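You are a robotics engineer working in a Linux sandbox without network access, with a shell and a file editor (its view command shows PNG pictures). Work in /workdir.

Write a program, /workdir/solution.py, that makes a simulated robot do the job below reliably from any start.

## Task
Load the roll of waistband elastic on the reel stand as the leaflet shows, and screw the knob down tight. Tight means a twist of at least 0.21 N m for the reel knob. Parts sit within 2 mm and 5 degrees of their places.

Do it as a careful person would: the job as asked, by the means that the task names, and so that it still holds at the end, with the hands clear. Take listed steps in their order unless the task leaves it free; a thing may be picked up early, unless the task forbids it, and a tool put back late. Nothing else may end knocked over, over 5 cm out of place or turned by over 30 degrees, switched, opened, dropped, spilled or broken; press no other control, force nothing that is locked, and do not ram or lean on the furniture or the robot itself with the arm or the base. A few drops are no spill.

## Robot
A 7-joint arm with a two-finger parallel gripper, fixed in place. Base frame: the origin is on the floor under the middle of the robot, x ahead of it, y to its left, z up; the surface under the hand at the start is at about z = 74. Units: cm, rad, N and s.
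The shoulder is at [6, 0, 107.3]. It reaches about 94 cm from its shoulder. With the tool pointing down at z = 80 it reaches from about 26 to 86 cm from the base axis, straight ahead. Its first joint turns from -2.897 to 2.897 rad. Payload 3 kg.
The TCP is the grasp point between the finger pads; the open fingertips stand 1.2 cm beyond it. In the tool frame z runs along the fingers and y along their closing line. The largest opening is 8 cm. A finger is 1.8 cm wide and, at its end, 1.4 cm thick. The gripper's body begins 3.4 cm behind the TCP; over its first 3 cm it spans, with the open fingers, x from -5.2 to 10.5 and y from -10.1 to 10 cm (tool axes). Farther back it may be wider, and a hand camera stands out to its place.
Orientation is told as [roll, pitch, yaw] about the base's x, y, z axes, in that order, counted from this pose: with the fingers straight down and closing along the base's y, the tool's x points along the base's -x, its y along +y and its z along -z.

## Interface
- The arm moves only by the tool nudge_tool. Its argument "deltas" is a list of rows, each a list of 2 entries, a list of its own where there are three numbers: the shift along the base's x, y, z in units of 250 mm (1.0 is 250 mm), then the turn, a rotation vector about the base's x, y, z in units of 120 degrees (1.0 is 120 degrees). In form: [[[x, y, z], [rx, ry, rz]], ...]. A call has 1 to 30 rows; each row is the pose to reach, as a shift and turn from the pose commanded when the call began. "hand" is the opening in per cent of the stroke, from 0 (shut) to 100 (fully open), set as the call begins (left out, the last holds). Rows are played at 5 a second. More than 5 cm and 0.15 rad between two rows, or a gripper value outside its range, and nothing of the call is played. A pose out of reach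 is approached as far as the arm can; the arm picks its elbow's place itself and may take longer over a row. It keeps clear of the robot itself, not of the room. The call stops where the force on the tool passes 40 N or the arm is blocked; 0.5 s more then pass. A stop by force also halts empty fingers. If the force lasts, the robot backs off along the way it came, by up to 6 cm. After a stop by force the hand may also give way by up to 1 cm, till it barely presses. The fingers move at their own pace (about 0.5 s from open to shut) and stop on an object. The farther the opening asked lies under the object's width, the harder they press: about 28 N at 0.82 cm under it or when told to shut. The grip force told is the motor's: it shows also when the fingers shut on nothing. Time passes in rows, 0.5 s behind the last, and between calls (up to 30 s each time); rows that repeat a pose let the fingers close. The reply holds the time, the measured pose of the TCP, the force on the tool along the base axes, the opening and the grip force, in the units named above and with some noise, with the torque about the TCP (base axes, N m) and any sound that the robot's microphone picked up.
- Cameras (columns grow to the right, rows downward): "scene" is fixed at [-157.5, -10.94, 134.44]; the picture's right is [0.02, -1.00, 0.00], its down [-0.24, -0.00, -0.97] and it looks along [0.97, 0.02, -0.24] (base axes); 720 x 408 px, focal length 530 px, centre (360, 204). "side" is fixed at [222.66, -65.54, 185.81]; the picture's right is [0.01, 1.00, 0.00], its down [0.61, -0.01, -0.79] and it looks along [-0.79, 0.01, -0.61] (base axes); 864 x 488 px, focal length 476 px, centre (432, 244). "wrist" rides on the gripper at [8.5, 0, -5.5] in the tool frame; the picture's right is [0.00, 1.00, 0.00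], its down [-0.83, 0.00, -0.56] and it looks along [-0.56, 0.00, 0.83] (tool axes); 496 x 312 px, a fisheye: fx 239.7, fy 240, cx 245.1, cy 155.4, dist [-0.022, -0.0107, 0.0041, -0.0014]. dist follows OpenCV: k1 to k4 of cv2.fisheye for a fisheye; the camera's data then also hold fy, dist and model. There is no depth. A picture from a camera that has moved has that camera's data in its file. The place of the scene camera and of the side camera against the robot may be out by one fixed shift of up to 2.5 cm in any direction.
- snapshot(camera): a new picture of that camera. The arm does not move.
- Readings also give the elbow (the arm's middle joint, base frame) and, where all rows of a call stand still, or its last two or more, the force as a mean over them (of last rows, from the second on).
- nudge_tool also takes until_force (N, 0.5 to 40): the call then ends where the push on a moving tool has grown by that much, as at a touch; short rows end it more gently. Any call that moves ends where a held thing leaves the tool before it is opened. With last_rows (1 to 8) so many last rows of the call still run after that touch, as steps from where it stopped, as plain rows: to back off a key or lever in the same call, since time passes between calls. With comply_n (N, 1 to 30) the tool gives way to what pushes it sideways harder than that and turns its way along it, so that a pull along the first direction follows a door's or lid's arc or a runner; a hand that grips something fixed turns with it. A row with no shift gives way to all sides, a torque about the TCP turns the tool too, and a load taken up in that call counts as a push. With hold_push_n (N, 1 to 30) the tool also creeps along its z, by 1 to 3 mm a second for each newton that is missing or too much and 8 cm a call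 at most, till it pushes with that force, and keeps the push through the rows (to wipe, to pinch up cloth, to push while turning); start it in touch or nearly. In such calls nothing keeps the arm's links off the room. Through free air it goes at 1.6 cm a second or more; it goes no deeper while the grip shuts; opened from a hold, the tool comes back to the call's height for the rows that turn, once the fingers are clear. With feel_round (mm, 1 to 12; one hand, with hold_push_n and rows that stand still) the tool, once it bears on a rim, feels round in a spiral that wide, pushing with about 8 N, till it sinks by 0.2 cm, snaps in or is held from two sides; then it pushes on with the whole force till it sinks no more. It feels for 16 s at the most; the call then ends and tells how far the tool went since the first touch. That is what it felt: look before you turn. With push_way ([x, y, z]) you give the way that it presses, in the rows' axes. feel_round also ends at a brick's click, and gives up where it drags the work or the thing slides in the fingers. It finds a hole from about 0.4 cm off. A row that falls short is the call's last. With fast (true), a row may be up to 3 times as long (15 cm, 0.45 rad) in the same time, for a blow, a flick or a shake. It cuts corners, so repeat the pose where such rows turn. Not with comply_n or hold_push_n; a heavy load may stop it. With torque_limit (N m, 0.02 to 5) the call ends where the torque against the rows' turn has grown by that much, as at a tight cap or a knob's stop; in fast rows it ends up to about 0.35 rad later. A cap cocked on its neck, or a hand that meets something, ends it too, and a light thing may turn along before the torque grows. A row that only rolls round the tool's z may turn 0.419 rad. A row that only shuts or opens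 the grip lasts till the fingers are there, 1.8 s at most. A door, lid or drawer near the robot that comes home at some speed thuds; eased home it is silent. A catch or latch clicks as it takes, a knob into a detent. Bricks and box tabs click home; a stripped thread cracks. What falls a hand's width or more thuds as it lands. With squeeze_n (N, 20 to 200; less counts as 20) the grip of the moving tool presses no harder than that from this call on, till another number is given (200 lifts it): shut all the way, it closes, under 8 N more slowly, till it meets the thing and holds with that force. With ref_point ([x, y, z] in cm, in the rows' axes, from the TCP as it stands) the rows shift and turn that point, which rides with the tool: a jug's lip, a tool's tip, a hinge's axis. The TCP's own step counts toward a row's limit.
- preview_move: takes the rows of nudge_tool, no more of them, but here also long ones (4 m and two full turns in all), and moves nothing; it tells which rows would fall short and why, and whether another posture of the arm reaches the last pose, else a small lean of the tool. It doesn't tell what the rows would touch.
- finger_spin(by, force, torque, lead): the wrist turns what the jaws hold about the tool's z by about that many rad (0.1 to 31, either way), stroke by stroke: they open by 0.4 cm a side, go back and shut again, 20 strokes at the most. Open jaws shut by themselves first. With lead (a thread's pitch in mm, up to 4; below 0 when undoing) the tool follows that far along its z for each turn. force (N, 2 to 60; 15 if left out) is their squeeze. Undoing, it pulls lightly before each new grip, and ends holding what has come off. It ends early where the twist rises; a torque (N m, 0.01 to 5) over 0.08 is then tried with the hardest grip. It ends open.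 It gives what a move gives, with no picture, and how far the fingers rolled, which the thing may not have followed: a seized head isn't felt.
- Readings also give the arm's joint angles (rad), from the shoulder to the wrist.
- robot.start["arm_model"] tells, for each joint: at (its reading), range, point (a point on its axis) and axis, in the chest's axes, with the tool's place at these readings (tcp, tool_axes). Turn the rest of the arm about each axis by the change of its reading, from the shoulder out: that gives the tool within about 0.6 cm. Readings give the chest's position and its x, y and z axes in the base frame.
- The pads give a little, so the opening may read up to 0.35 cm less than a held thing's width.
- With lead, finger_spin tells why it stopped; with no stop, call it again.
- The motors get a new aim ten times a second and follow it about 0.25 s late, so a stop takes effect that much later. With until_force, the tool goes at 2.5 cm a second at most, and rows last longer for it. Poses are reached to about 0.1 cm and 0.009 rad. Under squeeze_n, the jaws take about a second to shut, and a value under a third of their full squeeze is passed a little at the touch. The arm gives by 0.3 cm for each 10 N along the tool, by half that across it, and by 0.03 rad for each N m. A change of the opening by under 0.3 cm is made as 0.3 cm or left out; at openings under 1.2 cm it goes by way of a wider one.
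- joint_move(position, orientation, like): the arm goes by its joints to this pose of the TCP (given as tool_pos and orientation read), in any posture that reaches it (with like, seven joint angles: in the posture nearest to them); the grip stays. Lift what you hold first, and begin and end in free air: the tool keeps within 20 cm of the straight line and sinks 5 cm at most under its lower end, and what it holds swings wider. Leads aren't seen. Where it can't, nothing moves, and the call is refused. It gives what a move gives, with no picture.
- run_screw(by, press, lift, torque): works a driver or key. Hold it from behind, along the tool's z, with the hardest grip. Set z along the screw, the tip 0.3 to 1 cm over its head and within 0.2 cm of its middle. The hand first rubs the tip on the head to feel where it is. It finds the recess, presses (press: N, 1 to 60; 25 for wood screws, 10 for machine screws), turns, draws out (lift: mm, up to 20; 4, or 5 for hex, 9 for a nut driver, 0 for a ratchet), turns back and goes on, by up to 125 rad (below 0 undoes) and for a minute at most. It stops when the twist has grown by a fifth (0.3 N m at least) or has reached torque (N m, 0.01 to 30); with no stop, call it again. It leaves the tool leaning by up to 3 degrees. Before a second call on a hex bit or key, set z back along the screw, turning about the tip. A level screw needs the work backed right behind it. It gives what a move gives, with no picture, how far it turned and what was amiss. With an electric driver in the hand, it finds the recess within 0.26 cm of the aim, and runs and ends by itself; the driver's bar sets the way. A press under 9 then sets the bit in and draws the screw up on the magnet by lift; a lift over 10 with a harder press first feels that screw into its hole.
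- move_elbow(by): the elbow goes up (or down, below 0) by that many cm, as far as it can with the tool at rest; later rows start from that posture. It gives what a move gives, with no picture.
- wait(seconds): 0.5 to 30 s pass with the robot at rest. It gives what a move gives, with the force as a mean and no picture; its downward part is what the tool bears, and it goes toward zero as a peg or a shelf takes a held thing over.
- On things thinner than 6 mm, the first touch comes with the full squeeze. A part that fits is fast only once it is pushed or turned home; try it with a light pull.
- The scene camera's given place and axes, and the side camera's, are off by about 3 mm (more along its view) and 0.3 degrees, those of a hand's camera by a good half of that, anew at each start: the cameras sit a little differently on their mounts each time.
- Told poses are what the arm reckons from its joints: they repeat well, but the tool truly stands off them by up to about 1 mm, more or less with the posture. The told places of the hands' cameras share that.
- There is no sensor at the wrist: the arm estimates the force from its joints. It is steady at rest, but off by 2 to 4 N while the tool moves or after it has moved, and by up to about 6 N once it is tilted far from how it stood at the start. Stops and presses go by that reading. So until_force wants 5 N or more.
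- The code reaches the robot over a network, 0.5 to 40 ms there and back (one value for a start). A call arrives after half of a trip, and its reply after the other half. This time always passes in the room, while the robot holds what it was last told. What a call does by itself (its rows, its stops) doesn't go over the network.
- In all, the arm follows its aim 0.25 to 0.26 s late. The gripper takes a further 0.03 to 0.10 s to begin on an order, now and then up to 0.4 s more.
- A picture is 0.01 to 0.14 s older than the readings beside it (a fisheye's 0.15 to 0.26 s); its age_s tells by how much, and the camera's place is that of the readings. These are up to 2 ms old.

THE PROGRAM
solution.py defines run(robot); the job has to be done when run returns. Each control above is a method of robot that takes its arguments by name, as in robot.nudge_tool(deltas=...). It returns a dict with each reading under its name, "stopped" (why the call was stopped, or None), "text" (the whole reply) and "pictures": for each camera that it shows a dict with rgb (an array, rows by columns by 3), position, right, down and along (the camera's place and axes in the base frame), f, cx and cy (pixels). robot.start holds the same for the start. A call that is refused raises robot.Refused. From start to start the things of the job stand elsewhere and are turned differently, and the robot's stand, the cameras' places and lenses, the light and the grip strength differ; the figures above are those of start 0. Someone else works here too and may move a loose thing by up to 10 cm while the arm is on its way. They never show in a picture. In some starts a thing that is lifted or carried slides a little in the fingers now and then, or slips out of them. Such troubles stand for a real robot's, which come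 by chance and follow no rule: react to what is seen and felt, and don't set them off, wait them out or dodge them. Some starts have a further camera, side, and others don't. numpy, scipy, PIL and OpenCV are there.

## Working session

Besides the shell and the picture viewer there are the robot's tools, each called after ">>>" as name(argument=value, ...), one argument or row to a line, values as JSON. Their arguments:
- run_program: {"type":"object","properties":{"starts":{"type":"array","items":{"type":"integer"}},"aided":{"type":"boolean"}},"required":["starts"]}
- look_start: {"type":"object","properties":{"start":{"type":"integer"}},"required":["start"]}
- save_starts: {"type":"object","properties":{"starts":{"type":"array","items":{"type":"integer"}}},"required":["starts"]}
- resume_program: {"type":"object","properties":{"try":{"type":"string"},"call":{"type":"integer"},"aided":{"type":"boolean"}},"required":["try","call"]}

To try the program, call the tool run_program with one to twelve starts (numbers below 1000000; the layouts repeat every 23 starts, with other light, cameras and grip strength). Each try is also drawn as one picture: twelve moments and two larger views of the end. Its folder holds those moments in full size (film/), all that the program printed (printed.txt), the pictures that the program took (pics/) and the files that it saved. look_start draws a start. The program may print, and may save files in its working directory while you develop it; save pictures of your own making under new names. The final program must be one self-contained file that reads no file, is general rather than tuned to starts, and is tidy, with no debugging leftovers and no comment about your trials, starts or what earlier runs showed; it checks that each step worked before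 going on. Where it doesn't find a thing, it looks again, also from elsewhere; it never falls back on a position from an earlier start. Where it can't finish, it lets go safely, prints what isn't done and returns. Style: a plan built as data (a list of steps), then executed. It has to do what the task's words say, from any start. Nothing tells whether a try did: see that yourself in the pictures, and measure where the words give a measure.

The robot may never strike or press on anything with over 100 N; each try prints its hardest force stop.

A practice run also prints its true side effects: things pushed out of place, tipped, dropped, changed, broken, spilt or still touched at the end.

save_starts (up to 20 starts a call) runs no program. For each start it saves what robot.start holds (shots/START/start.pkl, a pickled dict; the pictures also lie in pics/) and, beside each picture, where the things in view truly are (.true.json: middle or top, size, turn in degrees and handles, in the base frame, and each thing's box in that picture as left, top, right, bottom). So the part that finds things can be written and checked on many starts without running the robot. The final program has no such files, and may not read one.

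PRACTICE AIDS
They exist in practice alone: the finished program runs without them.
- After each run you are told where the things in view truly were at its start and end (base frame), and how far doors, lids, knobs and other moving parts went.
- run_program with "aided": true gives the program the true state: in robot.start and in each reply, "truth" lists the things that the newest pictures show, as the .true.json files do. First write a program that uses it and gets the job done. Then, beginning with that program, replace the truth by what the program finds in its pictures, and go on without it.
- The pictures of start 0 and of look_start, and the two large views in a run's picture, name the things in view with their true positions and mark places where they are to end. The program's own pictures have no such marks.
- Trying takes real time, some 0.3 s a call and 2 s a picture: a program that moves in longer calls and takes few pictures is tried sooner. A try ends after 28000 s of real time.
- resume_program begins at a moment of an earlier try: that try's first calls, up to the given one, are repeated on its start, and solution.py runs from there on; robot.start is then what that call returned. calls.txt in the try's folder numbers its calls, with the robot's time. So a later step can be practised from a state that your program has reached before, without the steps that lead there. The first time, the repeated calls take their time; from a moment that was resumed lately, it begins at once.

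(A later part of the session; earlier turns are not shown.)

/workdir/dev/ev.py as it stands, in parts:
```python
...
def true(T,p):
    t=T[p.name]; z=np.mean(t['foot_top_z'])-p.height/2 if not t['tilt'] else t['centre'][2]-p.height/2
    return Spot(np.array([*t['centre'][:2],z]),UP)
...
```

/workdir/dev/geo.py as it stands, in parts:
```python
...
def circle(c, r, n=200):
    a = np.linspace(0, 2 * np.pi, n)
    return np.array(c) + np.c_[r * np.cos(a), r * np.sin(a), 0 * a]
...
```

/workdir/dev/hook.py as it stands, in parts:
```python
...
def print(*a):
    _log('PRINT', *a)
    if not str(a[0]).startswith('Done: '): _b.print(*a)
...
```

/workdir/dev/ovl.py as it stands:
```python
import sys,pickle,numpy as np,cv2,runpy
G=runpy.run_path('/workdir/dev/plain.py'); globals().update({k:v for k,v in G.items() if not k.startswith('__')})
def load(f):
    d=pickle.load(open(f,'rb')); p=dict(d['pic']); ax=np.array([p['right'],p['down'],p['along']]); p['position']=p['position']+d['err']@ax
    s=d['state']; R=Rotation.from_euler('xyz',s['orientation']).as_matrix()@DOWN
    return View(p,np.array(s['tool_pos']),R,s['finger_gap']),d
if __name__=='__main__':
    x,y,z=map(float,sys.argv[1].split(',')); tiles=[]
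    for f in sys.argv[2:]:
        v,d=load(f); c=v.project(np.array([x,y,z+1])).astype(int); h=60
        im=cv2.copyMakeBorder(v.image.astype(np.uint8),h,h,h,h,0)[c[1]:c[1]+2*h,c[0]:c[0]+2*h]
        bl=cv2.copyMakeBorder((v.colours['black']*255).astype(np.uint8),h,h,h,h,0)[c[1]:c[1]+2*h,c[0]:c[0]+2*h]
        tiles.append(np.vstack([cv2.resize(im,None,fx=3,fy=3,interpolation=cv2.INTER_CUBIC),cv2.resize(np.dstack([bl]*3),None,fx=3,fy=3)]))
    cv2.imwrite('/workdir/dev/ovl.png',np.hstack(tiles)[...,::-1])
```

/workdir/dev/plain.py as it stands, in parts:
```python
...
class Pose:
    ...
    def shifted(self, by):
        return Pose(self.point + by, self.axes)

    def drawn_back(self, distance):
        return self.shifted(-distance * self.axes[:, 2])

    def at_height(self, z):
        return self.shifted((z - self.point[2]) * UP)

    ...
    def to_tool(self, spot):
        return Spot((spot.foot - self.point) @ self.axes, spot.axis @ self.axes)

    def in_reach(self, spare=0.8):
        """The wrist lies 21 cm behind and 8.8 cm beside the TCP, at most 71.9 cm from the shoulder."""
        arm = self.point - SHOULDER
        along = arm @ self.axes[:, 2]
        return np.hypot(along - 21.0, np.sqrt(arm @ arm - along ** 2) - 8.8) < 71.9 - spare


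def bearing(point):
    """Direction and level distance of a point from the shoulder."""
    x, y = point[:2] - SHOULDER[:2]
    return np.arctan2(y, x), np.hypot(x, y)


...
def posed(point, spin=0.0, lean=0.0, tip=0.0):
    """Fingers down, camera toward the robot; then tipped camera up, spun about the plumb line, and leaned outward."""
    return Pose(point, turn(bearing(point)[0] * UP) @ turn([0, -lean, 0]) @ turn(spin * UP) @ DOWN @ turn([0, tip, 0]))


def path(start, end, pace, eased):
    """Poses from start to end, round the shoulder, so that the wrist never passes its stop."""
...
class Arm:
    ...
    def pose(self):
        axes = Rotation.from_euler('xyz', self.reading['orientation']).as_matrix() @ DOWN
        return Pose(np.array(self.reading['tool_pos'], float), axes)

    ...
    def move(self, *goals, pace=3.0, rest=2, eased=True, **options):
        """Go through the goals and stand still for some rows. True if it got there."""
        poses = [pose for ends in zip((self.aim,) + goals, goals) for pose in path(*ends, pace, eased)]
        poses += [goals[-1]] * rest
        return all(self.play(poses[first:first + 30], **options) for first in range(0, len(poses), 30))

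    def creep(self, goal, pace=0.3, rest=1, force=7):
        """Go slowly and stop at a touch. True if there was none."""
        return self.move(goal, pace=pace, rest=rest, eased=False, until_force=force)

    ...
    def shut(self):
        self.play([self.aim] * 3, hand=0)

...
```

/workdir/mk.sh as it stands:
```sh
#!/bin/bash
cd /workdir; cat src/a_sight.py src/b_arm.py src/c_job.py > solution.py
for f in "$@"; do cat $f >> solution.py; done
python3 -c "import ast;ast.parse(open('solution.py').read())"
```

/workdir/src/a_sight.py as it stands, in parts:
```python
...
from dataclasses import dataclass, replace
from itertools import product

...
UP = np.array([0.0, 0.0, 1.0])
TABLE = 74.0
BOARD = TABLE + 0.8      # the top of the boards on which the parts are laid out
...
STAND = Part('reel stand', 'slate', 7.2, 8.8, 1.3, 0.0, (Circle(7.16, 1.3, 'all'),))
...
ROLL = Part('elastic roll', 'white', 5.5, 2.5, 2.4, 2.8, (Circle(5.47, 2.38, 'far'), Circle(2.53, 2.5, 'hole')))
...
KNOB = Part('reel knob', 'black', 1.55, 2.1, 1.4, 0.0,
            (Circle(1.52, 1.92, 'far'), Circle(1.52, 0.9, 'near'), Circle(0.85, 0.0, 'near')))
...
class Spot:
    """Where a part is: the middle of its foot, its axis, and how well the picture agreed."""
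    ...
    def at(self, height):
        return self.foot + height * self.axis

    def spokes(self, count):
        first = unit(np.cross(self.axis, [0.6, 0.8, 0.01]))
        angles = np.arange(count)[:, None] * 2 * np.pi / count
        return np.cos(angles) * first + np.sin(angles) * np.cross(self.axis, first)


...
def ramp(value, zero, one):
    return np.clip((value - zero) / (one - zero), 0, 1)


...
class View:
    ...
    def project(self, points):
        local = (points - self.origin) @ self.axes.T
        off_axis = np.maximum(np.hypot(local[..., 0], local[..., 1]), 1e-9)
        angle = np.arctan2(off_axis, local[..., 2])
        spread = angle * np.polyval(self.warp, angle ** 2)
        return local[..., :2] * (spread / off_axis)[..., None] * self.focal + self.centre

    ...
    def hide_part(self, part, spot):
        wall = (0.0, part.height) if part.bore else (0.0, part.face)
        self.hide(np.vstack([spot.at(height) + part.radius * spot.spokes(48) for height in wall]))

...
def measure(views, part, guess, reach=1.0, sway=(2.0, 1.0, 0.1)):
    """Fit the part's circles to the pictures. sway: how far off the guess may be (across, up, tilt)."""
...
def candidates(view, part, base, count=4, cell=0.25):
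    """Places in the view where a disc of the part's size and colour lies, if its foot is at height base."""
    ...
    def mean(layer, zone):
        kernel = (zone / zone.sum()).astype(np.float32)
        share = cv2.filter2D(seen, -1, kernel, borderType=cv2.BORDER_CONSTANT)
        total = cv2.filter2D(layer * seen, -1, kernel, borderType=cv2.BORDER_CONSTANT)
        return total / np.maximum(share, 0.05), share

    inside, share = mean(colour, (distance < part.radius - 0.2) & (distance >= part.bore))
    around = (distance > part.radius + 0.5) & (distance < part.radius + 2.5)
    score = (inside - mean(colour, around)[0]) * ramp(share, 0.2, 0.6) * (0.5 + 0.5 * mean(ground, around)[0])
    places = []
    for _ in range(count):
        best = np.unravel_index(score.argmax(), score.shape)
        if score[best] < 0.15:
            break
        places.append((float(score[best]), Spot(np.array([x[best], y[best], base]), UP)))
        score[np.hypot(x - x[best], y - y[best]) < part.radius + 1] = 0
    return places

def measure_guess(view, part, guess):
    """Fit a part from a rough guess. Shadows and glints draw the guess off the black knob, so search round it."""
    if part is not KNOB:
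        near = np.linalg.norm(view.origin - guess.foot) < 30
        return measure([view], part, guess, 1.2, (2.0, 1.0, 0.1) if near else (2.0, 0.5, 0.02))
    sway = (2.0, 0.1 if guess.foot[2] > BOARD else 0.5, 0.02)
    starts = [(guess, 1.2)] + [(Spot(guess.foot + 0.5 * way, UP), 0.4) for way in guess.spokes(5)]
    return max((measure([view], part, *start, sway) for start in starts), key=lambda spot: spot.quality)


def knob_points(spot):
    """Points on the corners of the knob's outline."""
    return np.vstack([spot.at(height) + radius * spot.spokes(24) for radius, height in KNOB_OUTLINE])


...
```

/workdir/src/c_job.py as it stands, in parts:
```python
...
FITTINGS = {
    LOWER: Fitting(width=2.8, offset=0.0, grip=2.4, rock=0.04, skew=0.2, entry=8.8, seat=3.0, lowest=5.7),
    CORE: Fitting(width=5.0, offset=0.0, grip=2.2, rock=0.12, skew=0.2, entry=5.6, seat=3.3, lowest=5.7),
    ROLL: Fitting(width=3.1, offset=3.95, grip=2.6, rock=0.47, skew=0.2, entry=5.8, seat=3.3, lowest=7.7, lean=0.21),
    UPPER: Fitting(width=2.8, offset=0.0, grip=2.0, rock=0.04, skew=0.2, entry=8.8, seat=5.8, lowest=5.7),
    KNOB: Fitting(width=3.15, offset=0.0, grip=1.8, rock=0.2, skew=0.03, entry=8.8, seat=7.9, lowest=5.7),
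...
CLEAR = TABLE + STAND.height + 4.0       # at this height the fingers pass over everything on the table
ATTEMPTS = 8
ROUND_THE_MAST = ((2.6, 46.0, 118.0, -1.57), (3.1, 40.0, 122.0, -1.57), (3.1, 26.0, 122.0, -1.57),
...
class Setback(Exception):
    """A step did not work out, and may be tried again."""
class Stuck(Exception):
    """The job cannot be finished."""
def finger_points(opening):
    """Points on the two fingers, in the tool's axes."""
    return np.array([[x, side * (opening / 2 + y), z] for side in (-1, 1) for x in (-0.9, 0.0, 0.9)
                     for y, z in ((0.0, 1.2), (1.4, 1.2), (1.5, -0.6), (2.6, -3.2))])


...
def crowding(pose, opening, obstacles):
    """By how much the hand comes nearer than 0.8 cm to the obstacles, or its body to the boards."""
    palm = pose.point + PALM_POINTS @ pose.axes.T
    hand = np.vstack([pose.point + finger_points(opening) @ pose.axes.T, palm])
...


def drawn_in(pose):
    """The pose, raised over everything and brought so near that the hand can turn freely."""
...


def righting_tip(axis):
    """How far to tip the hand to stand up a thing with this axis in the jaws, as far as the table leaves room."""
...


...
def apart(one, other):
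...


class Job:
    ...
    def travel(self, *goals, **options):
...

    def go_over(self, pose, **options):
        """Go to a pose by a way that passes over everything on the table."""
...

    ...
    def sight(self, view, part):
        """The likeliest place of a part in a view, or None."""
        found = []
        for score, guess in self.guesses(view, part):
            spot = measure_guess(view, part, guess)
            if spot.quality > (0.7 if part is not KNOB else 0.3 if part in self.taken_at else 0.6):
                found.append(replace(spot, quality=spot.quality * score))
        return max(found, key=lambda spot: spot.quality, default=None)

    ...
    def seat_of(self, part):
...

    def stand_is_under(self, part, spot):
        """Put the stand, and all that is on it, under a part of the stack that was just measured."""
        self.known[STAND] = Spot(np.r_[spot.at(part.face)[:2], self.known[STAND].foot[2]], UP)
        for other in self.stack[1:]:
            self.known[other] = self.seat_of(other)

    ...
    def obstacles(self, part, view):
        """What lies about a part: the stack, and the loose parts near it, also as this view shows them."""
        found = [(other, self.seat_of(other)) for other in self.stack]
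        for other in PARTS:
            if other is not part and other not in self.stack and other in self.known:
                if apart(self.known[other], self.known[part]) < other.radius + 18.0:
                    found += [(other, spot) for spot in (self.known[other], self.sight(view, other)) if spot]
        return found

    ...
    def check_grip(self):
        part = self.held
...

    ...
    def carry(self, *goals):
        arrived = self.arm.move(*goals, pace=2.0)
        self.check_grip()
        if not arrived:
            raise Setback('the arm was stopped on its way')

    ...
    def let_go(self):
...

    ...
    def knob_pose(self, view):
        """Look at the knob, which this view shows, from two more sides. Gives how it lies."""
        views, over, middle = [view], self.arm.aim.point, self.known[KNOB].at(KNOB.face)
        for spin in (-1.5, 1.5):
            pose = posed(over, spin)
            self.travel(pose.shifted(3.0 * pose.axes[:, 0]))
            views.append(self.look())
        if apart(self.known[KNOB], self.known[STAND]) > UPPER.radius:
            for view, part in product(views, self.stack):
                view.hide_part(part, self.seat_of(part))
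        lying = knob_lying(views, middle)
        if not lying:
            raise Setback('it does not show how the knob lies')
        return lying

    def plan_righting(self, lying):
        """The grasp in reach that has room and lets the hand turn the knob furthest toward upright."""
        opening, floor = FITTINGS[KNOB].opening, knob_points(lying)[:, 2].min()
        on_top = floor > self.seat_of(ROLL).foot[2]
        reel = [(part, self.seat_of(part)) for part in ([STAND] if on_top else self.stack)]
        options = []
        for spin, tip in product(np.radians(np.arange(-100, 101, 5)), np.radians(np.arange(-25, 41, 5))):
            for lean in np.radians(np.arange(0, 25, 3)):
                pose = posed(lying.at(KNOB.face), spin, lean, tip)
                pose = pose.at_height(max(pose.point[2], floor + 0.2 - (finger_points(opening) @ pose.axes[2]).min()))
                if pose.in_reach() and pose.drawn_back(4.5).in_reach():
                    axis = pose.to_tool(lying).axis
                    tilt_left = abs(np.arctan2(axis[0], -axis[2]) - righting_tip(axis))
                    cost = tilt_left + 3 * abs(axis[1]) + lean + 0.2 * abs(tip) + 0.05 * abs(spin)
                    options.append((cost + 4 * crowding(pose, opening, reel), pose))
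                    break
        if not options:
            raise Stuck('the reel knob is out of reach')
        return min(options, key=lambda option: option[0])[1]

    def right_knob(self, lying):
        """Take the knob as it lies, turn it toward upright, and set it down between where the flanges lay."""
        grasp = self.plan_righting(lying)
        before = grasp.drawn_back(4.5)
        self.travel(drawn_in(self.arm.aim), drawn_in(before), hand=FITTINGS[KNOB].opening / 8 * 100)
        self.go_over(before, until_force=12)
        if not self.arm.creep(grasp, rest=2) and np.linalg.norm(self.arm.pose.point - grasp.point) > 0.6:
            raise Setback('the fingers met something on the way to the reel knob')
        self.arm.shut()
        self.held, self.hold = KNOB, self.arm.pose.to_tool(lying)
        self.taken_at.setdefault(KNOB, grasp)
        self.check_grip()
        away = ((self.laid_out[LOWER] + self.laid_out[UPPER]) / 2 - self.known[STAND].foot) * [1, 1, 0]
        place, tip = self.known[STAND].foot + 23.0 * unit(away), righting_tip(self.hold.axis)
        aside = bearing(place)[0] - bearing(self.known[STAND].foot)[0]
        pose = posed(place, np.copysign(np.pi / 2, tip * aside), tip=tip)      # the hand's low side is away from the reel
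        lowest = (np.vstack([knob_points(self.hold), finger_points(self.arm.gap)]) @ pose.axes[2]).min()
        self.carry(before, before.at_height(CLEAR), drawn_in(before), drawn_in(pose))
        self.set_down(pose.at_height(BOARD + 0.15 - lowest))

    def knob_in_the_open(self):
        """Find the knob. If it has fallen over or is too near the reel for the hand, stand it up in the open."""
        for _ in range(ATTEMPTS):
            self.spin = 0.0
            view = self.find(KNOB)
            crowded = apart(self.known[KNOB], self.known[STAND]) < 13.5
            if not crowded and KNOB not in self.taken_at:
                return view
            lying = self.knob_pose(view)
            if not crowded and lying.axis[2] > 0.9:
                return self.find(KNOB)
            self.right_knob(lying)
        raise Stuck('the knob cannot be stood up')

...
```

```bash
cd /workdir && cat > dev/dropsum.sh <<'E'
#!/bin/bash
for d in "$@"; do echo "== $d"; sed -n '/Done: put the upper/,$p' $d/log.txt | awk '/TRUE reel knob/{k=$3 $4 $5 $6; t=$0} /PRINT|LYING|STOP/ && !/Done:/ && !/it sank/ && !/creep<lower/ {print}' | sed 's/array//; s/the commanded pose.*//; s/{.until_force.: 7}//; s/stopped in row/row/; s/Trying again/TA/; s/F \[.*Mz [^ ]*//; s/the force on the tool changed by as much as was ask.*/touch/; s/  */ /g' | cut -c1-170; done
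E
chmod +x dev/dropsum.sh; dev/dropsum.sh runs/033_start2001 runs/033_start2004; dev/dropsum.sh runs/033_start2003 | head -60
```

```text
== runs/033_start2001
PRINT taken; true [47.0, 63.2, 75.9] 0
PRINT dropped side true [42.0, 67.7, 75.8] 180 from stand 21.1
 LYING (([42.07, 67.8 , 75.91]), 'tilt 179', 'az -1') true ([42.0, 67.7, 75.8], 180, 83.0)
 LYING (([-0.65, 65.67, 75.87]), 'tilt 2', 'az -20') true ([-0.7, 65.6, 75.8], 0, -13.0)
PRINT taken; true [-0.8, 65.6, 75.9] 0
PRINT dropped over true [19.1, 61.5, 81.1] 0 from stand 5.3
 LYING (([19.13, 61.59, 81.17]), 'tilt 2', 'az -37') true ([19.1, 61.5, 81.1], 0, -1.0)
 LYING (([ 1.65, 65.99, 75.91]), 'tilt 1', 'az 96') true ([1.6, 65.9, 75.8], 0, 40.0)
PRINT taken; true [1.6, 65.9, 75.9] 0
PRINT dropped side true [45.3, 62.7, 76.1] 47 from stand 22.6
 LYING (([45.33, 62.7 , 76.11]), 'tilt 47', 'az 27') true ([45.3, 62.7, 76.1], 47, -45.0)
 LYING (([ 1.22, 65.84, 75.88]), 'tilt 1', 'az 105') true ([1.2, 65.8, 75.8], 0, -64.0)
PRINT taken; true [1.2, 65.8, 75.8] 0
PRINT dropped side true [49.2, 58.6, 75.8] 180 from stand 26.0
 LYING (([49.2 , 58.6 , 75.88]), 'tilt 179', 'az 4') true ([49.2, 58.6, 75.8], 180, 106.0)
481.4 carry<right_knob<knob_in_the_open 12 {} [1.64, 63.88, 86.83] [0.0, 0.873, -3.077] gap 0.0 STOP row 12: the held thing left the tool; 
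PRINT TA: the reel knob is not in the jaws.
 LYING (([-8.8 , 62.53, 75.1 ]), 'tilt 178', 'az -84') true ([-8.8, 62.4, 75.0], 180, -111.0)
 LYING (([ 1.59, 66.1 , 76.42]), 'tilt 91', 'az 4') true ([1.6, 66.0, 76.4], 90, -86.0)
577.4 carry<set_down<right_knob 10 {} [1.48, 65.96, 78.14] [0.003, 0.871, -3.073] gap 3.09 STOP row 10: the force on the tool passed its limit at 40 N (the readings are f
PRINT TA: the arm was stopped on its way.
 LYING (([28.19, 91.25, 75.95]), 'tilt 69', 'az -37') true ([-75.0, 140.7, 1.0], 0, 117.0)
PRINT Stopped: the reel knob is out of reach. Not done: screw the knob down tight; take the hand clear and check the reel.
== runs/033_start2004
PRINT taken; true [53.0, -46.8, 75.8] 0
PRINT dropped side true [58.4, -47.3, 75.8] 180 from stand 23.7
 LYING (([ 58.35, -47.21, 75.74]), 'tilt 179', 'az -119') true ([58.4, -47.3, 75.8], 180, 169.0)
208.6 carry<right_knob<knob_in_the_open 30 {} [58.72, -32.23, 86.81] [-0.199, -0.11, -0.162] gap 0.0 STOP row 20: the held thing left the tool; 
PRINT TA: the reel knob is not in the jaws.
 LYING (([ 53.69, -36.05, 75.76]), 'tilt 1', 'az 114') true ([53.8, -36.1, 75.8], 0, -17.0)
246.5 carry<right_knob<knob_in_the_open 30 {} [54.13, -37.54, 85.39] [0.002, 0.346, -1.257] gap 0.0 STOP row 6: the held thing left the tool; 
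PRINT TA: the reel knob is not in the jaws.
 LYING (([ 52.63, -39.04, 76.27]), 'tilt 92', 'az -133') true ([52.7, -39.1, 76.4], 90, -44.0)
 LYING (([61.09, -0.53, 75.77]), 'tilt 1', 'az -135') true ([61.1, -0.6, 75.8], 0, 21.0)
PRINT taken; true [61.2, -0.5, 75.9] 0
PRINT dropped over true [50.8, -31.5, 75.6] 90 from stand 11.1
 LYING (([ 50.76, -31.49, 75.53]), 'tilt 91', 'az 8') true ([50.8, -31.5, 75.6], 90, -83.0)
377.1 carry<right_knob<knob_in_the_open 17 {} [60.46, -8.45, 86.8] [-0.044, -0.381, -1.072] gap 0.0 STOP row 4: the held thing left the tool; 
PRINT TA: the reel knob is not in the jaws.
 LYING (([ 84.46, -32.7 , 77.41]), 'tilt 70', 'az -172') true ([89.1, 36.9, 75.6], 90, -142.0)
422.7 creep<right_knob<knob_in_the_open 18 [82.35, -33.05, 81.66] [-0.004, -0.434, 0.126] gap 4.56 STOP row 3: touch
PRINT TA: the fingers met something on the way to the reel knob.
 LYING (([ 90.54, -35.53, 75.4 ]), 'tilt 92', 'az 149') true ([89.1, 36.9, 75.6], 90, -142.0)
PRINT Stopped: the reel knob is out of reach. Not done: drop; drop; screw the knob down tight; take the hand clear and check the reel.
== runs/033_start2003
PRINT taken; true [60.4, -48.5, 75.8] 0
PRINT dropped side true [59.3, -40.1, 75.8] 180 from stand 15.6
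 LYING (([ 59.3 , -40.21, 75.68]), 'tilt 178', 'az 146') true ([59.3, -40.1, 75.8], 180, 65.0)
227.3 carry<right_knob<knob_in_the_open 30 {} [67.72, -7.03, 86.68] [-0.07, 0.731, 1.323] gap 0.0 STOP row 27: the held thing left the tool; 
PRINT TA: the reel knob is not in the jaws.
 LYING (([69.11, -8. , 75.67]), 'tilt 1', 'az -150') true ([69.1, -7.9, 75.8], 0, -156.0)
PRINT TA: the reel knob is no longer where it was.
 LYING (([69.08, -8. , 75.69]), 'tilt 1', 'az -46') true ([69.1, -7.9, 75.8], 0, -156.0)
PRINT taken; true [69.0, -8.0, 75.9] 0
289.9 carry<_take<_drop 8 {} [69.11, -7.9, 84.21] [0.0, 0.0, -0.384] gap 0.0 STOP row 5: the held thing left the tool; 
PRINT TA: the reel knob is not in the jaws.
 LYING (([ 66.72, -14.61, 75.25]), 'tilt 92', 'az 45') true ([67.1, -14.5, 75.5], 164, 154.0)
322.9 creep<right_knob<knob_in_the_open 18 [67.32, -14.05, 76.21] [0.0, 0.611, 0.817] gap 4.6 STOP row 15: touch
PRINT TA: the fingers met something on the way to the reel knob.
 LYING (([ 67.1 , -14.45, 74.62]), 'tilt 2', 'az 138') true ([67.1, -14.5, 75.5], 164, 154.0)
360.6 creep<right_knob<knob_in_the_open 18 [67.16, -14.31, 75.37] [-0.001, -0.346, -1.538] gap 4.6 STOP row 17: touch
 LYING (([68.52, -2.09, 75.68]), 'tilt 178', 'az 155') true ([68.5, -2.0, 75.8], 180, 127.0)
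 LYING (([67.91, 0.43, 75.66]), 'tilt 2', 'az 11') true ([67.9, 0.6, 75.8], 0, 117.0)
PRINT taken; true [67.9, 0.5, 75.9] 0
PRINT dropped over true [60.4, -29.2, 81.1] 0 from stand 5.3
 LYING (([ 60.36, -29.34, 80.98]), 'tilt 3', 'az -77') true ([60.4, -29.2, 81.1], 0, 101.0)
 LYING (([67.82, -2.32, 75.69]), 'tilt 2', 'az -1') true ([67.8, -2.2, 75.8], 0, 89.0)
PRINT taken; true [67.8, -2.3, 75.9] 0
537.8 carry<_drop<carry_out 30 {} [66.51, -15.85, 86.73] [0.033, 0.072, -0.581] gap 0.0 STOP row 10: the held thing left the tool; 
PRINT TA: the reel knob is not in the jaws.
 LYING (([ 66.97, -11.59, 75.68]), 'tilt 4', 'az -104') true ([67.0, -11.5, 75.8], 0, 91.0)
PRINT TA: the reel knob is no longer where it was.
 LYING (([ 66.98, -11.61, 75.67]), 'tilt 3', 'az -124') true ([67.0, -11.5, 75.8], 0, 91.0)
PRINT taken; true [67.0, -11.5, 75.9] 0
602.2 carry<_take<_drop 8 {} [66.96, -11.54, 85.25] [0.0, 0.0, -1.497] gap 0.0 STOP row 5: the held thing left the tool; 
PRINT TA: the reel knob is not in the jaws.
 LYING (([ 62.15, -11.79, 75.64]), 'tilt 173', 'az -179') true ([62.1, -11.6, 75.8], 180, 131.0)
645.2 carry<right_knob<knob_in_the_open 30 {} [66.79, -3.92, 86.84] [-0.217, 0.711, 1.085] gap 0.0 STOP row 28: the held thing left the tool; 
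PRINT TA: the reel knob is not in the jaws.
 LYING (([49.71, 19.38, 75.44]), 'tilt 88', 'az 64') true ([49.6, 19.5, 75.6], 90, -25.0)
690.3 carry<right_knob<knob_in_the_open 30 {} [50.94, 21.99, 86.03] [0.005, 0.607, 1.126] gap 0.0 STOP row 7: the held thing left the tool; 
PRINT TA: the reel knob is not in the jaws.
 LYING (([51.72, 23.51, 74.9 ]), 'tilt 173', 'az -168') true ([51.6, 23.6, 75.0], 180, -57.0)
 LYING (([68.92, -0.24, 75.96]), 'tilt 50', 'az -16') true ([68.9, -0.1, 76.1], 47, -46.0)
 LYING (([67.84, -2.54, 75.72]), 'tilt 0', 'az 20') true ([67.8, -2.4, 75.8], 0, -114.0)
PRINT taken; true [67.8, -2.5, 75.9] 0
PRINT dropped side true [52.1, -44.2, 75.6] 158 from stand 22.4
 LYING (([ 51.99, -44.26, 74.86]), 'tilt 32', 'az -44') true ([52.1, -44.2, 75.6], 158, -102.0)
889.5 creep<right_knob<knob_in_the_open 18 [52.23, -44.56, 76.09] [0.002, 0.173, -0.764] gap 4.58 STOP row 16: touch
PRINT TA: the fingers met something on the way to the reel knob.
 LYING (([ 51.88, -44.28, 74.93]), 'tilt 54', 'az -14') true ([52.0, -44.2, 75.6], 158, -102.0)
920.5 creep<right_knob<knob_in_the_open 18 [52.6, -44.39, 76.22] [-0.004, 0.524, -0.246] gap 4.58 STOP row 16: touch
PRINT TA: the fingers met something on the way to the reel knob.
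 LYING (([ 51.99, -44.25, 74.85]), 'tilt 33', 'az -40') true ([52.0, -44.2, 75.6], 158, -102.0)
951.8 creep<right_knob<knob_in_the_open 18 [52.32, -44.53, 76.06] [0.005, 0.176, -0.672] gap 4.58 STOP row 15: touch
PRINT TA: the fingers met something on the way to the reel knob.
 LYING (([ 51.96, -44.26, 74.85]), 'tilt 31', 'az -41') true ([52.0, -44.2, 75.5], 158, -102.0)
982.1 creep<right_knob<knob_in_the_open 18 [52.24, -44.47, 76.09] [0.002, 0.178, -0.682] gap 4.58 STOP row 16: touch
PRINT TA: the fingers met something on the way to the reel knob.
 LYING (([ 51.65, -44.32, 74.73]), 'tilt 24', 'az -32') true ([51.7, -44.2, 75.5], 162, -104.0)
1009.4 creep<pick<_take 13 [51.79, -44.39, 75.96] [-0.003, -0.004, -0.775] gap 4.58 STOP row 12: touch
PRINT TA: the fingers met something on the way to the reel knob.
 LYING (([ 51.17, -44.37, 74.92]), 'tilt 177', 'az -84') true ([51.2, -44.3, 75.0], 180, -105.0)
1040.6 creep<right_knob<knob_in_the_open 18 [51.04, -44.18, 76.22] [0.0, -0.349, -1.475] gap 4.58 STOP row 15: the force on the tool passed its limit at 40 N (the reading
```

```bash
cd /workdir && grep -v "^   fit\|^snap" runs/033_start2001/log.txt | awk '/^56[0-9]\.|^57[0-9]\./{p=1} p{print; if(++n>22) exit}' | sed 's/the commanded pose.*//' | cut -c1-190;  grep -B8 "no longer" runs/033_start2003/log.txt | grep "confirm\|sight 1 \[6[6-9]" | cut -c1-150
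cat > dev/knobev4.py <<'E'
import sys; sys.path.insert(0,'/workdir/dev')
from ovl import *
from multiprocessing import Pool
import re,os,glob
S=[]
for f in sorted(glob.glob('/workdir/runs/03[23]*/log.txt')):
    t=open(f).read(); st=np.array(re.findall(r'track_stand 1 \[(.*?)\]',t)[-1].split(),float); true=None; L=t.split('\n'); seen=set()
    for i,l in enumerate(L):
        m=re.match(r'\s+TRUE reel knob \[(.*?)\] tilt (\d+)',l)
        if m: true=(np.array(eval(m.group(1))),int(m.group(2)))
        m=re.match(r'snap (\d+) look<look<(close_look|find)',l)
        if m and 'fit reel knob' in ' '.join(L[i+1:i+3]) and true and true[0][2]<78:
            key=(tuple(true[0].round()),tuple(np.round(eval(re.search(r'\} (\[.*?\])',[x for x in L[:i] if re.match(r'\d+\.\d ',x)][-1]).group(1)))//3))
            if key not in seen: seen.add(key); S.append(('%s/snap_%03d.pkl'%(os.path.dirname(f),int(m.group(1))),true,st))
def one(s):
    fn,(c,tilt),st=s; v,d=load(fn); out=[]
    for sc,g in candidates(v,KNOB,TABLE+0.4):
        ds=np.linalg.norm((g.foot-st)[:2])
        if not 7.7<ds<50 or not 30<bearing(g.foot)[1]<95: continue
        m=measure_guess(v,KNOB,g); out.append((fn[14:-4],np.linalg.norm((g.foot-c)[:2])<2.5,m.quality,sc,ds,tilt,np.linalg.norm(v.origin-g.foot)))
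    return out
with Pool(2) as p: R=sum(p.map(one,S),[])
pickle.dump(R,open('/workdir/dev/knobev4.pkl','wb'))
T=[r for r in R if r[1]]; F=[r for r in R if not r[1]]; print(len(T),len(F))
print('weakest true')
for r in sorted(T,key=lambda r:r[2]*r[3])[:10]: print(r[0],np.round(r[2:],2))
print('strongest false')
for r in sorted(F,key=lambda r:-r[2]*r[3])[:10]: print(r[0],np.round(r[2:],2))
E
time python3 dev/knobev4.py
```

```text
563.2 travel<go_over<right_knob 6 {'until_force': 12} [3.85, 66.23, 80.61] [0.002, -0.435, -3.079] F [-1.2, -1.6, 1.7] Mz 0.04 gap 4.6  
567.3 creep<right_knob<knob_in_the_open 18 {'until_force': 7} [1.97, 66.16, 76.51] [0.002, -0.435, -3.079] F [1.3, -2.3, 1.2] Mz -0.06 gap 4.6  
568.6 shut<right_knob<knob_in_the_open 3 {'hand': 0} [1.97, 66.15, 76.52] [0.002, -0.435, -3.079] F [1.1, -2.3, 1.2] Mz -0.04 gap 3.11  
574.6 carry<right_knob<knob_in_the_open 27 {} [1.67, 63.84, 86.83] [0.004, 0.874, -3.073] F [0.3, 1.5, 0.6] Mz 0.05 gap 3.11  
      TRUE reel knob [1.6, 63.8, 86.4] tilt 15 yaw -149.0 [84.9, 88.0] in hand [-0.38  0.03  0.22]
577.4 carry<set_down<right_knob 10 {} [1.48, 65.96, 78.14] [0.003, 0.871, -3.073] F [-0.3, 1.2, 2.8] Mz 0.11 gap 3.09 STOP stopped in row 10: the force on the tool passed its limit at 40 N (
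      TRUE reel knob [-3.4, 65.2, 76.3] tilt 90 yaw -37.0 [74.1, 78.6] in hand [-4.58  0.43 -2.58]
PRINT Trying again: the arm was stopped on its way.
583.9 carry<set_down<free_hand 30 {} [1.27, 65.89, 78.08] [0.003, 0.002, 1.646] F [0.0, 0.0, 0.9] Mz 0.1 gap 3.15  {'stops so far': '1, the hardest at 40 N'}
586.2 creep<set_down<free_hand 9 {'until_force': 7} [1.25, 65.93, 76.64] [0.002, 0.002, 1.646] F [0.5, -0.4, 1.3] Mz 0.11 gap 3.15  {'stops so far': '1, the hardest at 40 N'}
587.1 open_to<let_go<set_down 1 {'hand': 54.37} [1.25, 65.92, 76.64] [0.002, 0.002, 1.646] F [0.4, -0.5, 1.2] Mz 0.11 gap 4.35  {'stops so far': '1, the hardest at 40 N'}
      TRUE reel knob [-16.2, 68.3, 75.6] tilt 90 yaw -15.0 [73.6, 77.6] 
589.4 let_go<set_down<free_hand 9 {} [1.19, 65.91, 88.71] [0.003, 0.002, 1.646] F [-0.1, -1.5, -0.8] Mz -0.1 gap 4.35  {'stops so far': '1, the hardest at 40 N'}
      TRUE reel knob [-42.9, 75.5, 75.6] tilt 92 yaw -6.0 [73.6, 77.6] 
592.1 travel<go_over<close_look 11 {'hand': 100} [23.16, 58.09, 88.73] [0.001, 0.0, 1.29] F [-1.5, -1.1, 0.8] Mz -0.01 gap 8.0  {'heard': 'thud, thud', 'stops so far': '1, the hardest at 40 
      TRUE reel knob [-75.0, 140.7, 1.0] tilt 0 yaw 117.0 [0.0, 2.1] 
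593.3 travel<go_over<close_look 3 {'hand': 100} [23.16, 58.09, 88.73] [0.002, 0.0, 1.281] F [-1.4, -1.2, 0.2] Mz -0.05 gap 8.0  {'stops so far': '1, the hardest at 40 N'}
596.2 travel<go_over<close_look 11 {'hand': 100} [1.13, 67.23, 86.73] [0.0, 0.003, 1.641] F [-0.2, -0.8, -1.2] Mz -0.06 gap 8.0  {'stops so far': '1, the hardest at 40 N'}
598.1 travel<go_over<find 6 {'hand': 100} [1.3, 65.21, 97.92] [0.0, 0.003, 1.641] F [-1.4, 0.2, -0.2] Mz -0.16 gap 8.0  {'stops so far': '1, the hardest at 40 N'}
601.4 travel<go_over<find 13 {'hand': 100} [19.91, 47.01, 111.89] [0.002, -0.002, 1.285] F [-1.1, -1.6, -0.6] Mz -0.09 gap 8.0  {'stops so far': '1, the hardest at 40 N'}
604.8 travel<go_over<close_look 11 {'hand': 100} [21.68, 49.03, 86.72] [0.002, 0.004, 1.267] F [-0.6, 1.1, 1.5] Mz 0.03 gap 8.0  {'stops so far': '1, the hardest at 40 N'}
608.2 travel<go_over<find 14 {'hand': 100} [38.95, 36.31, 111.96] [0.004, 0.0, 0.834] F [-0.7, 0.6, -0.4] Mz 0.03 gap 8.0  {'stops so far': '1, the hardest at 40 N'}
612.5 travel<go_over<find 17 {'hand': 100} [-1.91, 48.34, 111.95] [0.004, 0.004, 1.735] F [1.1, 0.0, 0.9] Mz -0.08 gap 8.0  {'stops so far': '1, the hardest at 40 N'}
snap 57 look<look<confirm
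   fit reel knob confirm 1 [68.48 -8.12 73.79] tilt [-0.01 -0.04] q 0.26 moved [-0.08  0.2  -0.03] err [-0.62 -0.22 -1.01]
snap 94 look<look<confirm
   fit reel knob confirm 1 [ 66.97 -11.51  74.7 ] tilt [ 0.28 -0.29] q 0.79 moved [ 0.65  0.06 -0.08] err [-0.02 -0.01 -0.1 ]
140 70
weakest true
032_start2011/snap_058 [ 0.53  0.55 10.07 90.   24.68]
032_start2008/snap_046 [ 0.38  0.8  23.04 90.   19.52]
033_start2004/snap_061 [ 0.45  0.68 10.86 90.   21.36]
033_start2009/snap_021 [ 0.8   0.4  27.86  0.   24.35]
033_start2003/snap_056 [ 0.44  0.76 17.5   0.   19.43]
033_start2003/snap_074 [ 0.53  0.64 25.62  0.   19.62]
032_start2000/snap_049 [ 0.4   0.85 22.86 90.   19.56]
033_start2003/snap_108 [ 0.44  0.81 47.07 90.   19.79]
033_start2013/snap_083 [  0.56   0.63   9.98 161.    21.27]
033_start2004/snap_052 [ 0.43  0.83 16.72 90.   19.71]
strongest false
033_start2003/snap_117 [  1.     0.61  30.35 180.    68.52]
033_start2004/snap_067 [ 0.98  0.59 29.5  90.   63.27]
033_start2001/snap_094 [ 0.93  0.59 35.34  0.   52.48]
033_start2003/snap_114 [  0.79   0.56  30.62 180.    66.77]
033_start2004/snap_068 [ 0.72  0.59 28.92 90.   23.77]
033_start2003/snap_107 [ 0.75  0.56 30.47 90.   66.75]
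033_start2004/snap_072 [ 0.66  0.51 32.21 90.   26.16]
033_start2004/snap_067 [ 0.61  0.55 43.07 90.   70.7 ]
032_start2001/snap_044 [ 0.51  0.58 27.25 90.   33.36]
032_start2008/snap_021 [ 0.55  0.5  26.8   0.   22.73]
real	0m50.822s
user	1m33.766s
sys	0m0.914s
```

```bash
cd /workdir && cat > dev/mark.py <<'E'
import sys; sys.path.insert(0,'/workdir/dev')
from ovl import *
tiles=[]
for f in sys.argv[1:]:
    v,d=load('/workdir/runs/'+f+'.pkl'); im=v.image.astype(np.uint8).copy()
    for sc,g in candidates(v,KNOB,TABLE+0.4):
        if sc>0.45:
            c=v.project(g.at(1.4)).astype(int); cv2.circle(im,tuple(map(int,c)),22,(255,0,0),1); cv2.putText(im,'%.2f'%sc,(int(c[0])+22,int(c[1])),0,0.45,(255,0,0),1); print(f,g.foot.round(),round(sc,2))
    tiles.append(im)
cv2.imwrite('/workdir/dev/ovl.png',np.vstack([np.hstack(tiles[:2]),np.hstack(tiles[2:4])])[...,::-1])
E
python3 dev/mark.py 033_start2004/snap_068 033_start2003/snap_117 033_start2001/snap_094 033_start2003/snap_056
```

```text
033_start2004/snap_068 [ 86. -33.  74.] 0.59
033_start2003/snap_117 [51. 23. 74.] 0.78
033_start2003/snap_117 [ 58. -23.  74.] 0.62
033_start2003/snap_117 [ 94. -22.  74.] 0.61
033_start2003/snap_117 [ 62. -20.  74.] 0.59
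033_start2001/snap_094 [17. 59. 74.] 0.74
033_start2001/snap_094 [22. 93. 74.] 0.59
033_start2001/snap_094 [38. 99. 74.] 0.53
033_start2001/snap_094 [36. 91. 74.] 0.47
033_start2003/snap_056 [68. -8. 74.] 0.76
033_start2003/snap_056 [ 59. -23.  74.] 0.6
033_start2003/snap_056 [ 68. -21.  74.] 0.57
```

View /workdir/dev/ovl.png

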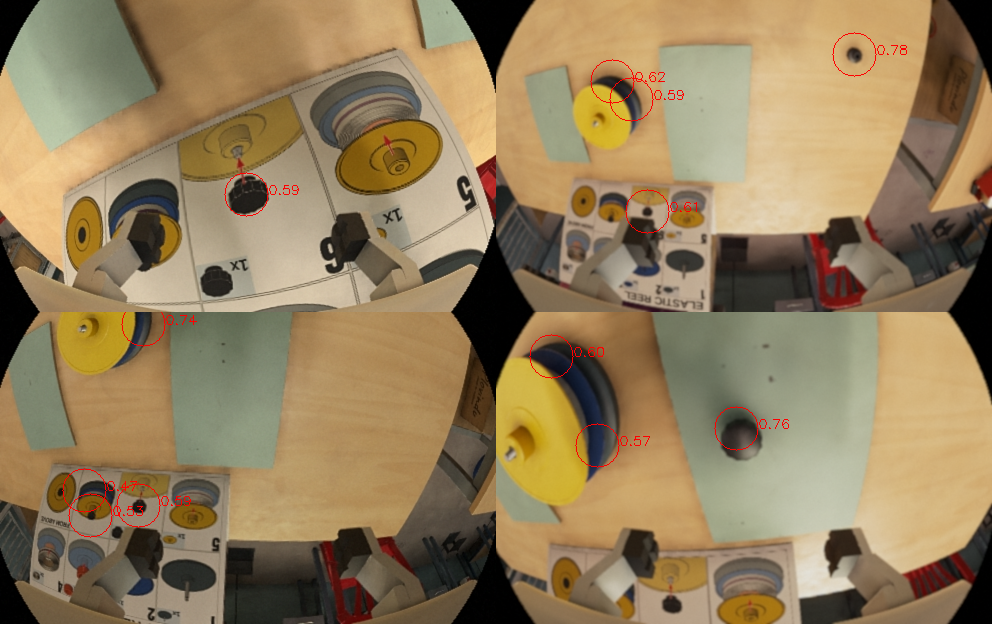

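```bash
cd /workdir && python3 - <<'E'
p='src/a_sight.py'; s=open(p).read()
s=s.replace('''    score = (inside - mean(colour, around)[0]) * ramp(share, 0.2, 0.6) * (0.5 + 0.5 * mean(ground, around)[0])
''','''    grounded = ramp(mean(ground, around)[0], *((0.15, 0.7) if part is KNOB else (-1.0, 1.0)))      # not on the leaflet
    score = (inside - mean(colour, around)[0]) * ramp(share, 0.2, 0.6) * grounded
''')
old=s[s.index("    sway = (2.0, 0.1 if guess.foot[2]"):s.index("def knob_points(spot):")]
s=s.replace(old,'''    spots, sway = [], (2.0, 0.1 if guess.foot[2] > BOARD else 0.5, 0.02)
    for shift in [np.zeros(3), *0.55 * guess.spokes(6), *1.1 * guess.spokes(10)]:
        spots.append(measure([view], part, Spot(guess.foot + shift, UP), 0.4, sway))
    return max(spots, key=lambda spot: spot.quality)


''')
open(p,'w').write(s)
E
cat src/a_sight.py src/b_arm.py src/c_job.py > dev/plain.py; python3 dev/knobset.py; time python3 dev/knobev3.py; python3 dev/knobev4.py
```

```text
Counter({('close_look', 'true'): 183, ('confirm', 'true'): 179, ('confirm', 'fit'): 64, ('close_look', 'fit'): 34})
true 204 xy [0.09 0.16 0.24] q [0.61 0.65 0.77] score [0.54 0.77 0.92]
false 126
033_start2004/snap_048 [9.32 0.32 0.52 7.73]
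033_start2004/snap_041 [16.79  0.39  0.36  8.2 ]
022_start1016/snap_041 [19.62  0.31  0.45  7.96]
022_start1009/snap_036 [17.88  0.38  0.36  7.97]
022_start1007/snap_036 [19.55  0.4   0.32  7.94]
033_start2001/snap_096 [133.48   0.3    0.41  14.59]
024_start1019/snap_048 [17.2   0.4   0.27  8.07]
022_start1007/snap_036 [19.55  0.4   0.32  7.94]
033_start2004/snap_041 [16.79  0.39  0.36  8.2 ]
032_start2011/snap_039 [18.19  0.38  0.24  7.88]
022_start1009/snap_036 [17.88  0.38  0.36  7.97]
033_start2001/snap_096 [120.22   0.38   0.3   38.35]
142 78
weakest true
033_start2009/snap_021 [ 0.24  0.18 27.97  0.   23.46]
033_start2013/snap_024 [ 0.41  0.34 23.86  0.   21.2 ]
032_start2008/snap_046 [ 0.38  0.83 23.04 90.   19.52]
033_start2009/snap_021 [ 0.8   0.4  27.63  0.   24.27]
032_start2011/snap_058 [ 0.53  0.62 10.07 90.   24.68]
033_start2004/snap_061 [ 0.45  0.75 10.86 90.   21.36]
032_start2000/snap_049 [ 0.41  0.87 22.86 90.   19.56]
033_start2003/snap_108 [ 0.44  0.81 47.07 90.   19.79]
033_start2004/snap_052 [ 0.45  0.88 16.72 90.   19.71]
032_start2002/snap_071 [ 0.45  0.89 23.17 90.   20.03]
strongest false
033_start2004/snap_067 [ 0.62  0.58 42.75 90.   70.47]
033_start2001/snap_079 [  0.4    0.58   8.13 180.    28.39]
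032_start2001/snap_044 [ 0.51  0.43 27.48 90.   33.76]
033_start2001/snap_079 [  0.48   0.45   8.01 180.    29.44]
033_start2004/snap_068 [ 0.72  0.3  28.04 90.   23.2 ]
032_start2005/snap_026 [ 0.46  0.39 25.27  0.   23.38]
033_start2004/snap_048 [ 0.32  0.52  7.73  0.   17.84]
033_start2004/snap_041 [ 0.39  0.36  8.2   0.   22.1 ]
032_start2008/snap_043 [  0.35   0.39  30.32 180.    20.18]
033_start2004/snap_068 [ 0.41  0.32 37.55 90.   32.18]
real	3m1.931s
user	5m54.355s
sys	0m1.029s
```

```bash
cd /workdir && python3 - <<'E'
p='src/c_job.py'; s=open(p).read()
s=s.replace('''            if spot.quality > (0.7 if part is not KNOB else 0.3 if part in self.taken_at else 0.6):
''','''            if spot.quality > (0.25 / score if part is KNOB else 0.7):
''')
s=s.replace("ATTEMPTS = 8","ATTEMPTS = 12")
s=s.replace("        arrived = self.arm.move(*goals, pace=2.0)\n","        arrived = self.arm.move(*goals, pace=2.0, hand=0)\n")
s=s.replace('''    def stand_is_under(self, part, spot):''','''    def reel(self):
        return [(part, self.seat_of(part)) for part in self.stack]

    def stand_is_under(self, part, spot):''')
s=s.replace("        found = [(other, self.seat_of(other)) for other in self.stack]\n","        found = self.reel()\n")
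s=s.replace('''        on_top = floor > self.seat_of(ROLL).foot[2]
        reel = [(part, self.seat_of(part)) for part in ([STAND] if on_top else self.stack)]
''','''        reel = self.reel()[:1] if floor > self.seat_of(ROLL).foot[2] else self.reel()
''')
old=s[s.index("    def right_knob(self, lying):"):s.index("    def knob_in_the_open(self):")]
new='''    def under_tcp(self, pose):
        """How far the held knob and the fingers reach below the TCP in this pose."""
        return -(np.vstack([knob_points(self.hold), finger_points(self.arm.gap)]) @ pose.axes[2]).min()

    def plan_standing(self):
        """The handiest pose that stands the held knob up on a board, midway between where two parts lay."""
        places = [(one + other) / 2 for one, other in combinations(self.laid_out.values(), 2)
                  if np.linalg.norm(one - other) < 28.0]
        options = []
        for place, spin in product(places, np.radians(np.arange(-90, 91, 15))):
            pose = posed(place, spin, tip=righting_tip(self.hold.axis))
            pose = pose.at_height(BOARD + 0.15 + self.under_tcp(pose))
            room = apart(Spot(place, UP), self.known[STAND])
            if pose.in_reach() and room > CROWDED + 1.5:
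                effort = len(path(self.arm.aim, pose, 1.0, False))
                options.append((effort + 2 * max(21.0 - room, 0.0) + 100 * crowding(pose, 5.0, self.reel()), pose))
        if not options:
            raise Stuck('there is no room to stand the knob up')
        return min(options, key=lambda option: option[0])[1]

    def low_way(self, goal):
        """The lowest way to over the goal that keeps the hand and the knob off the reel and the boards."""
        start = self.arm.aim
        for rise in (2.0, 3.5, 5.0, 7.0):
            way = [start.drawn_back(rise), goal.shifted(rise * UP)]
            if all(pose.in_reach() and pose.point[2] - self.under_tcp(pose) > BOARD + 0.5
                   and not crowding(pose, self.arm.gap, self.reel()) for pose in path(*way, 1.0, False)):
                return way
        back = start.drawn_back(4.5)
        return [back, back.at_height(CLEAR), drawn_in(back), drawn_in(goal), goal.at_height(CLEAR)]

    def right_knob(self, lying):
        """Take the knob as it lies, turn it toward upright, and set it down in the open."""
        grasp = self.plan_righting(lying)
        before = grasp.drawn_back(4.5)
        self.travel(drawn_in(self.arm.aim), drawn_in(before), hand=FITTINGS[KNOB].opening / 8 * 100)
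        self.go_over(before, until_force=12)
        if not self.arm.creep(grasp, pace=0.2, rest=2) and np.linalg.norm(self.arm.pose.point - grasp.point) > 1.2:
            raise Setback('the fingers met something on the way to the reel knob')
        self.arm.shut()
        self.held, self.hold = KNOB, grasp.to_tool(lying)
        self.taken_at.setdefault(KNOB, grasp)
        self.check_grip()
        goal = self.plan_standing()
        self.carry(*self.low_way(goal))
        self.arm.creep(goal, pace=0.25)
        self.let_go()

'''
s=s.replace(old,new)
s=s.replace("self.known[STAND]) < 13.5","self.known[STAND]) < CROWDED")
s=s.replace("ATTEMPTS = 12\n","CROWDED = 13.5                           # nearer to the spindle than this, the reel is in the upright hand's way\nATTEMPTS = 12\n")
s=s.replace('''            for view, part in product(views, self.stack):
                view.hide_part(part, self.seat_of(part))
''','''            for view, (part, spot) in product(views, self.reel()):
                view.hide_part(part, spot)
''')
open(p,'w').write(s)
p='src/a_sight.py'; s=open(p).read()
s=s.replace("from itertools import product","from itertools import combinations, product")
open(p,'w').write(s)
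E
./mk.sh dev/hook.py dev/exp_drop.py
```

```text
(no output)
```

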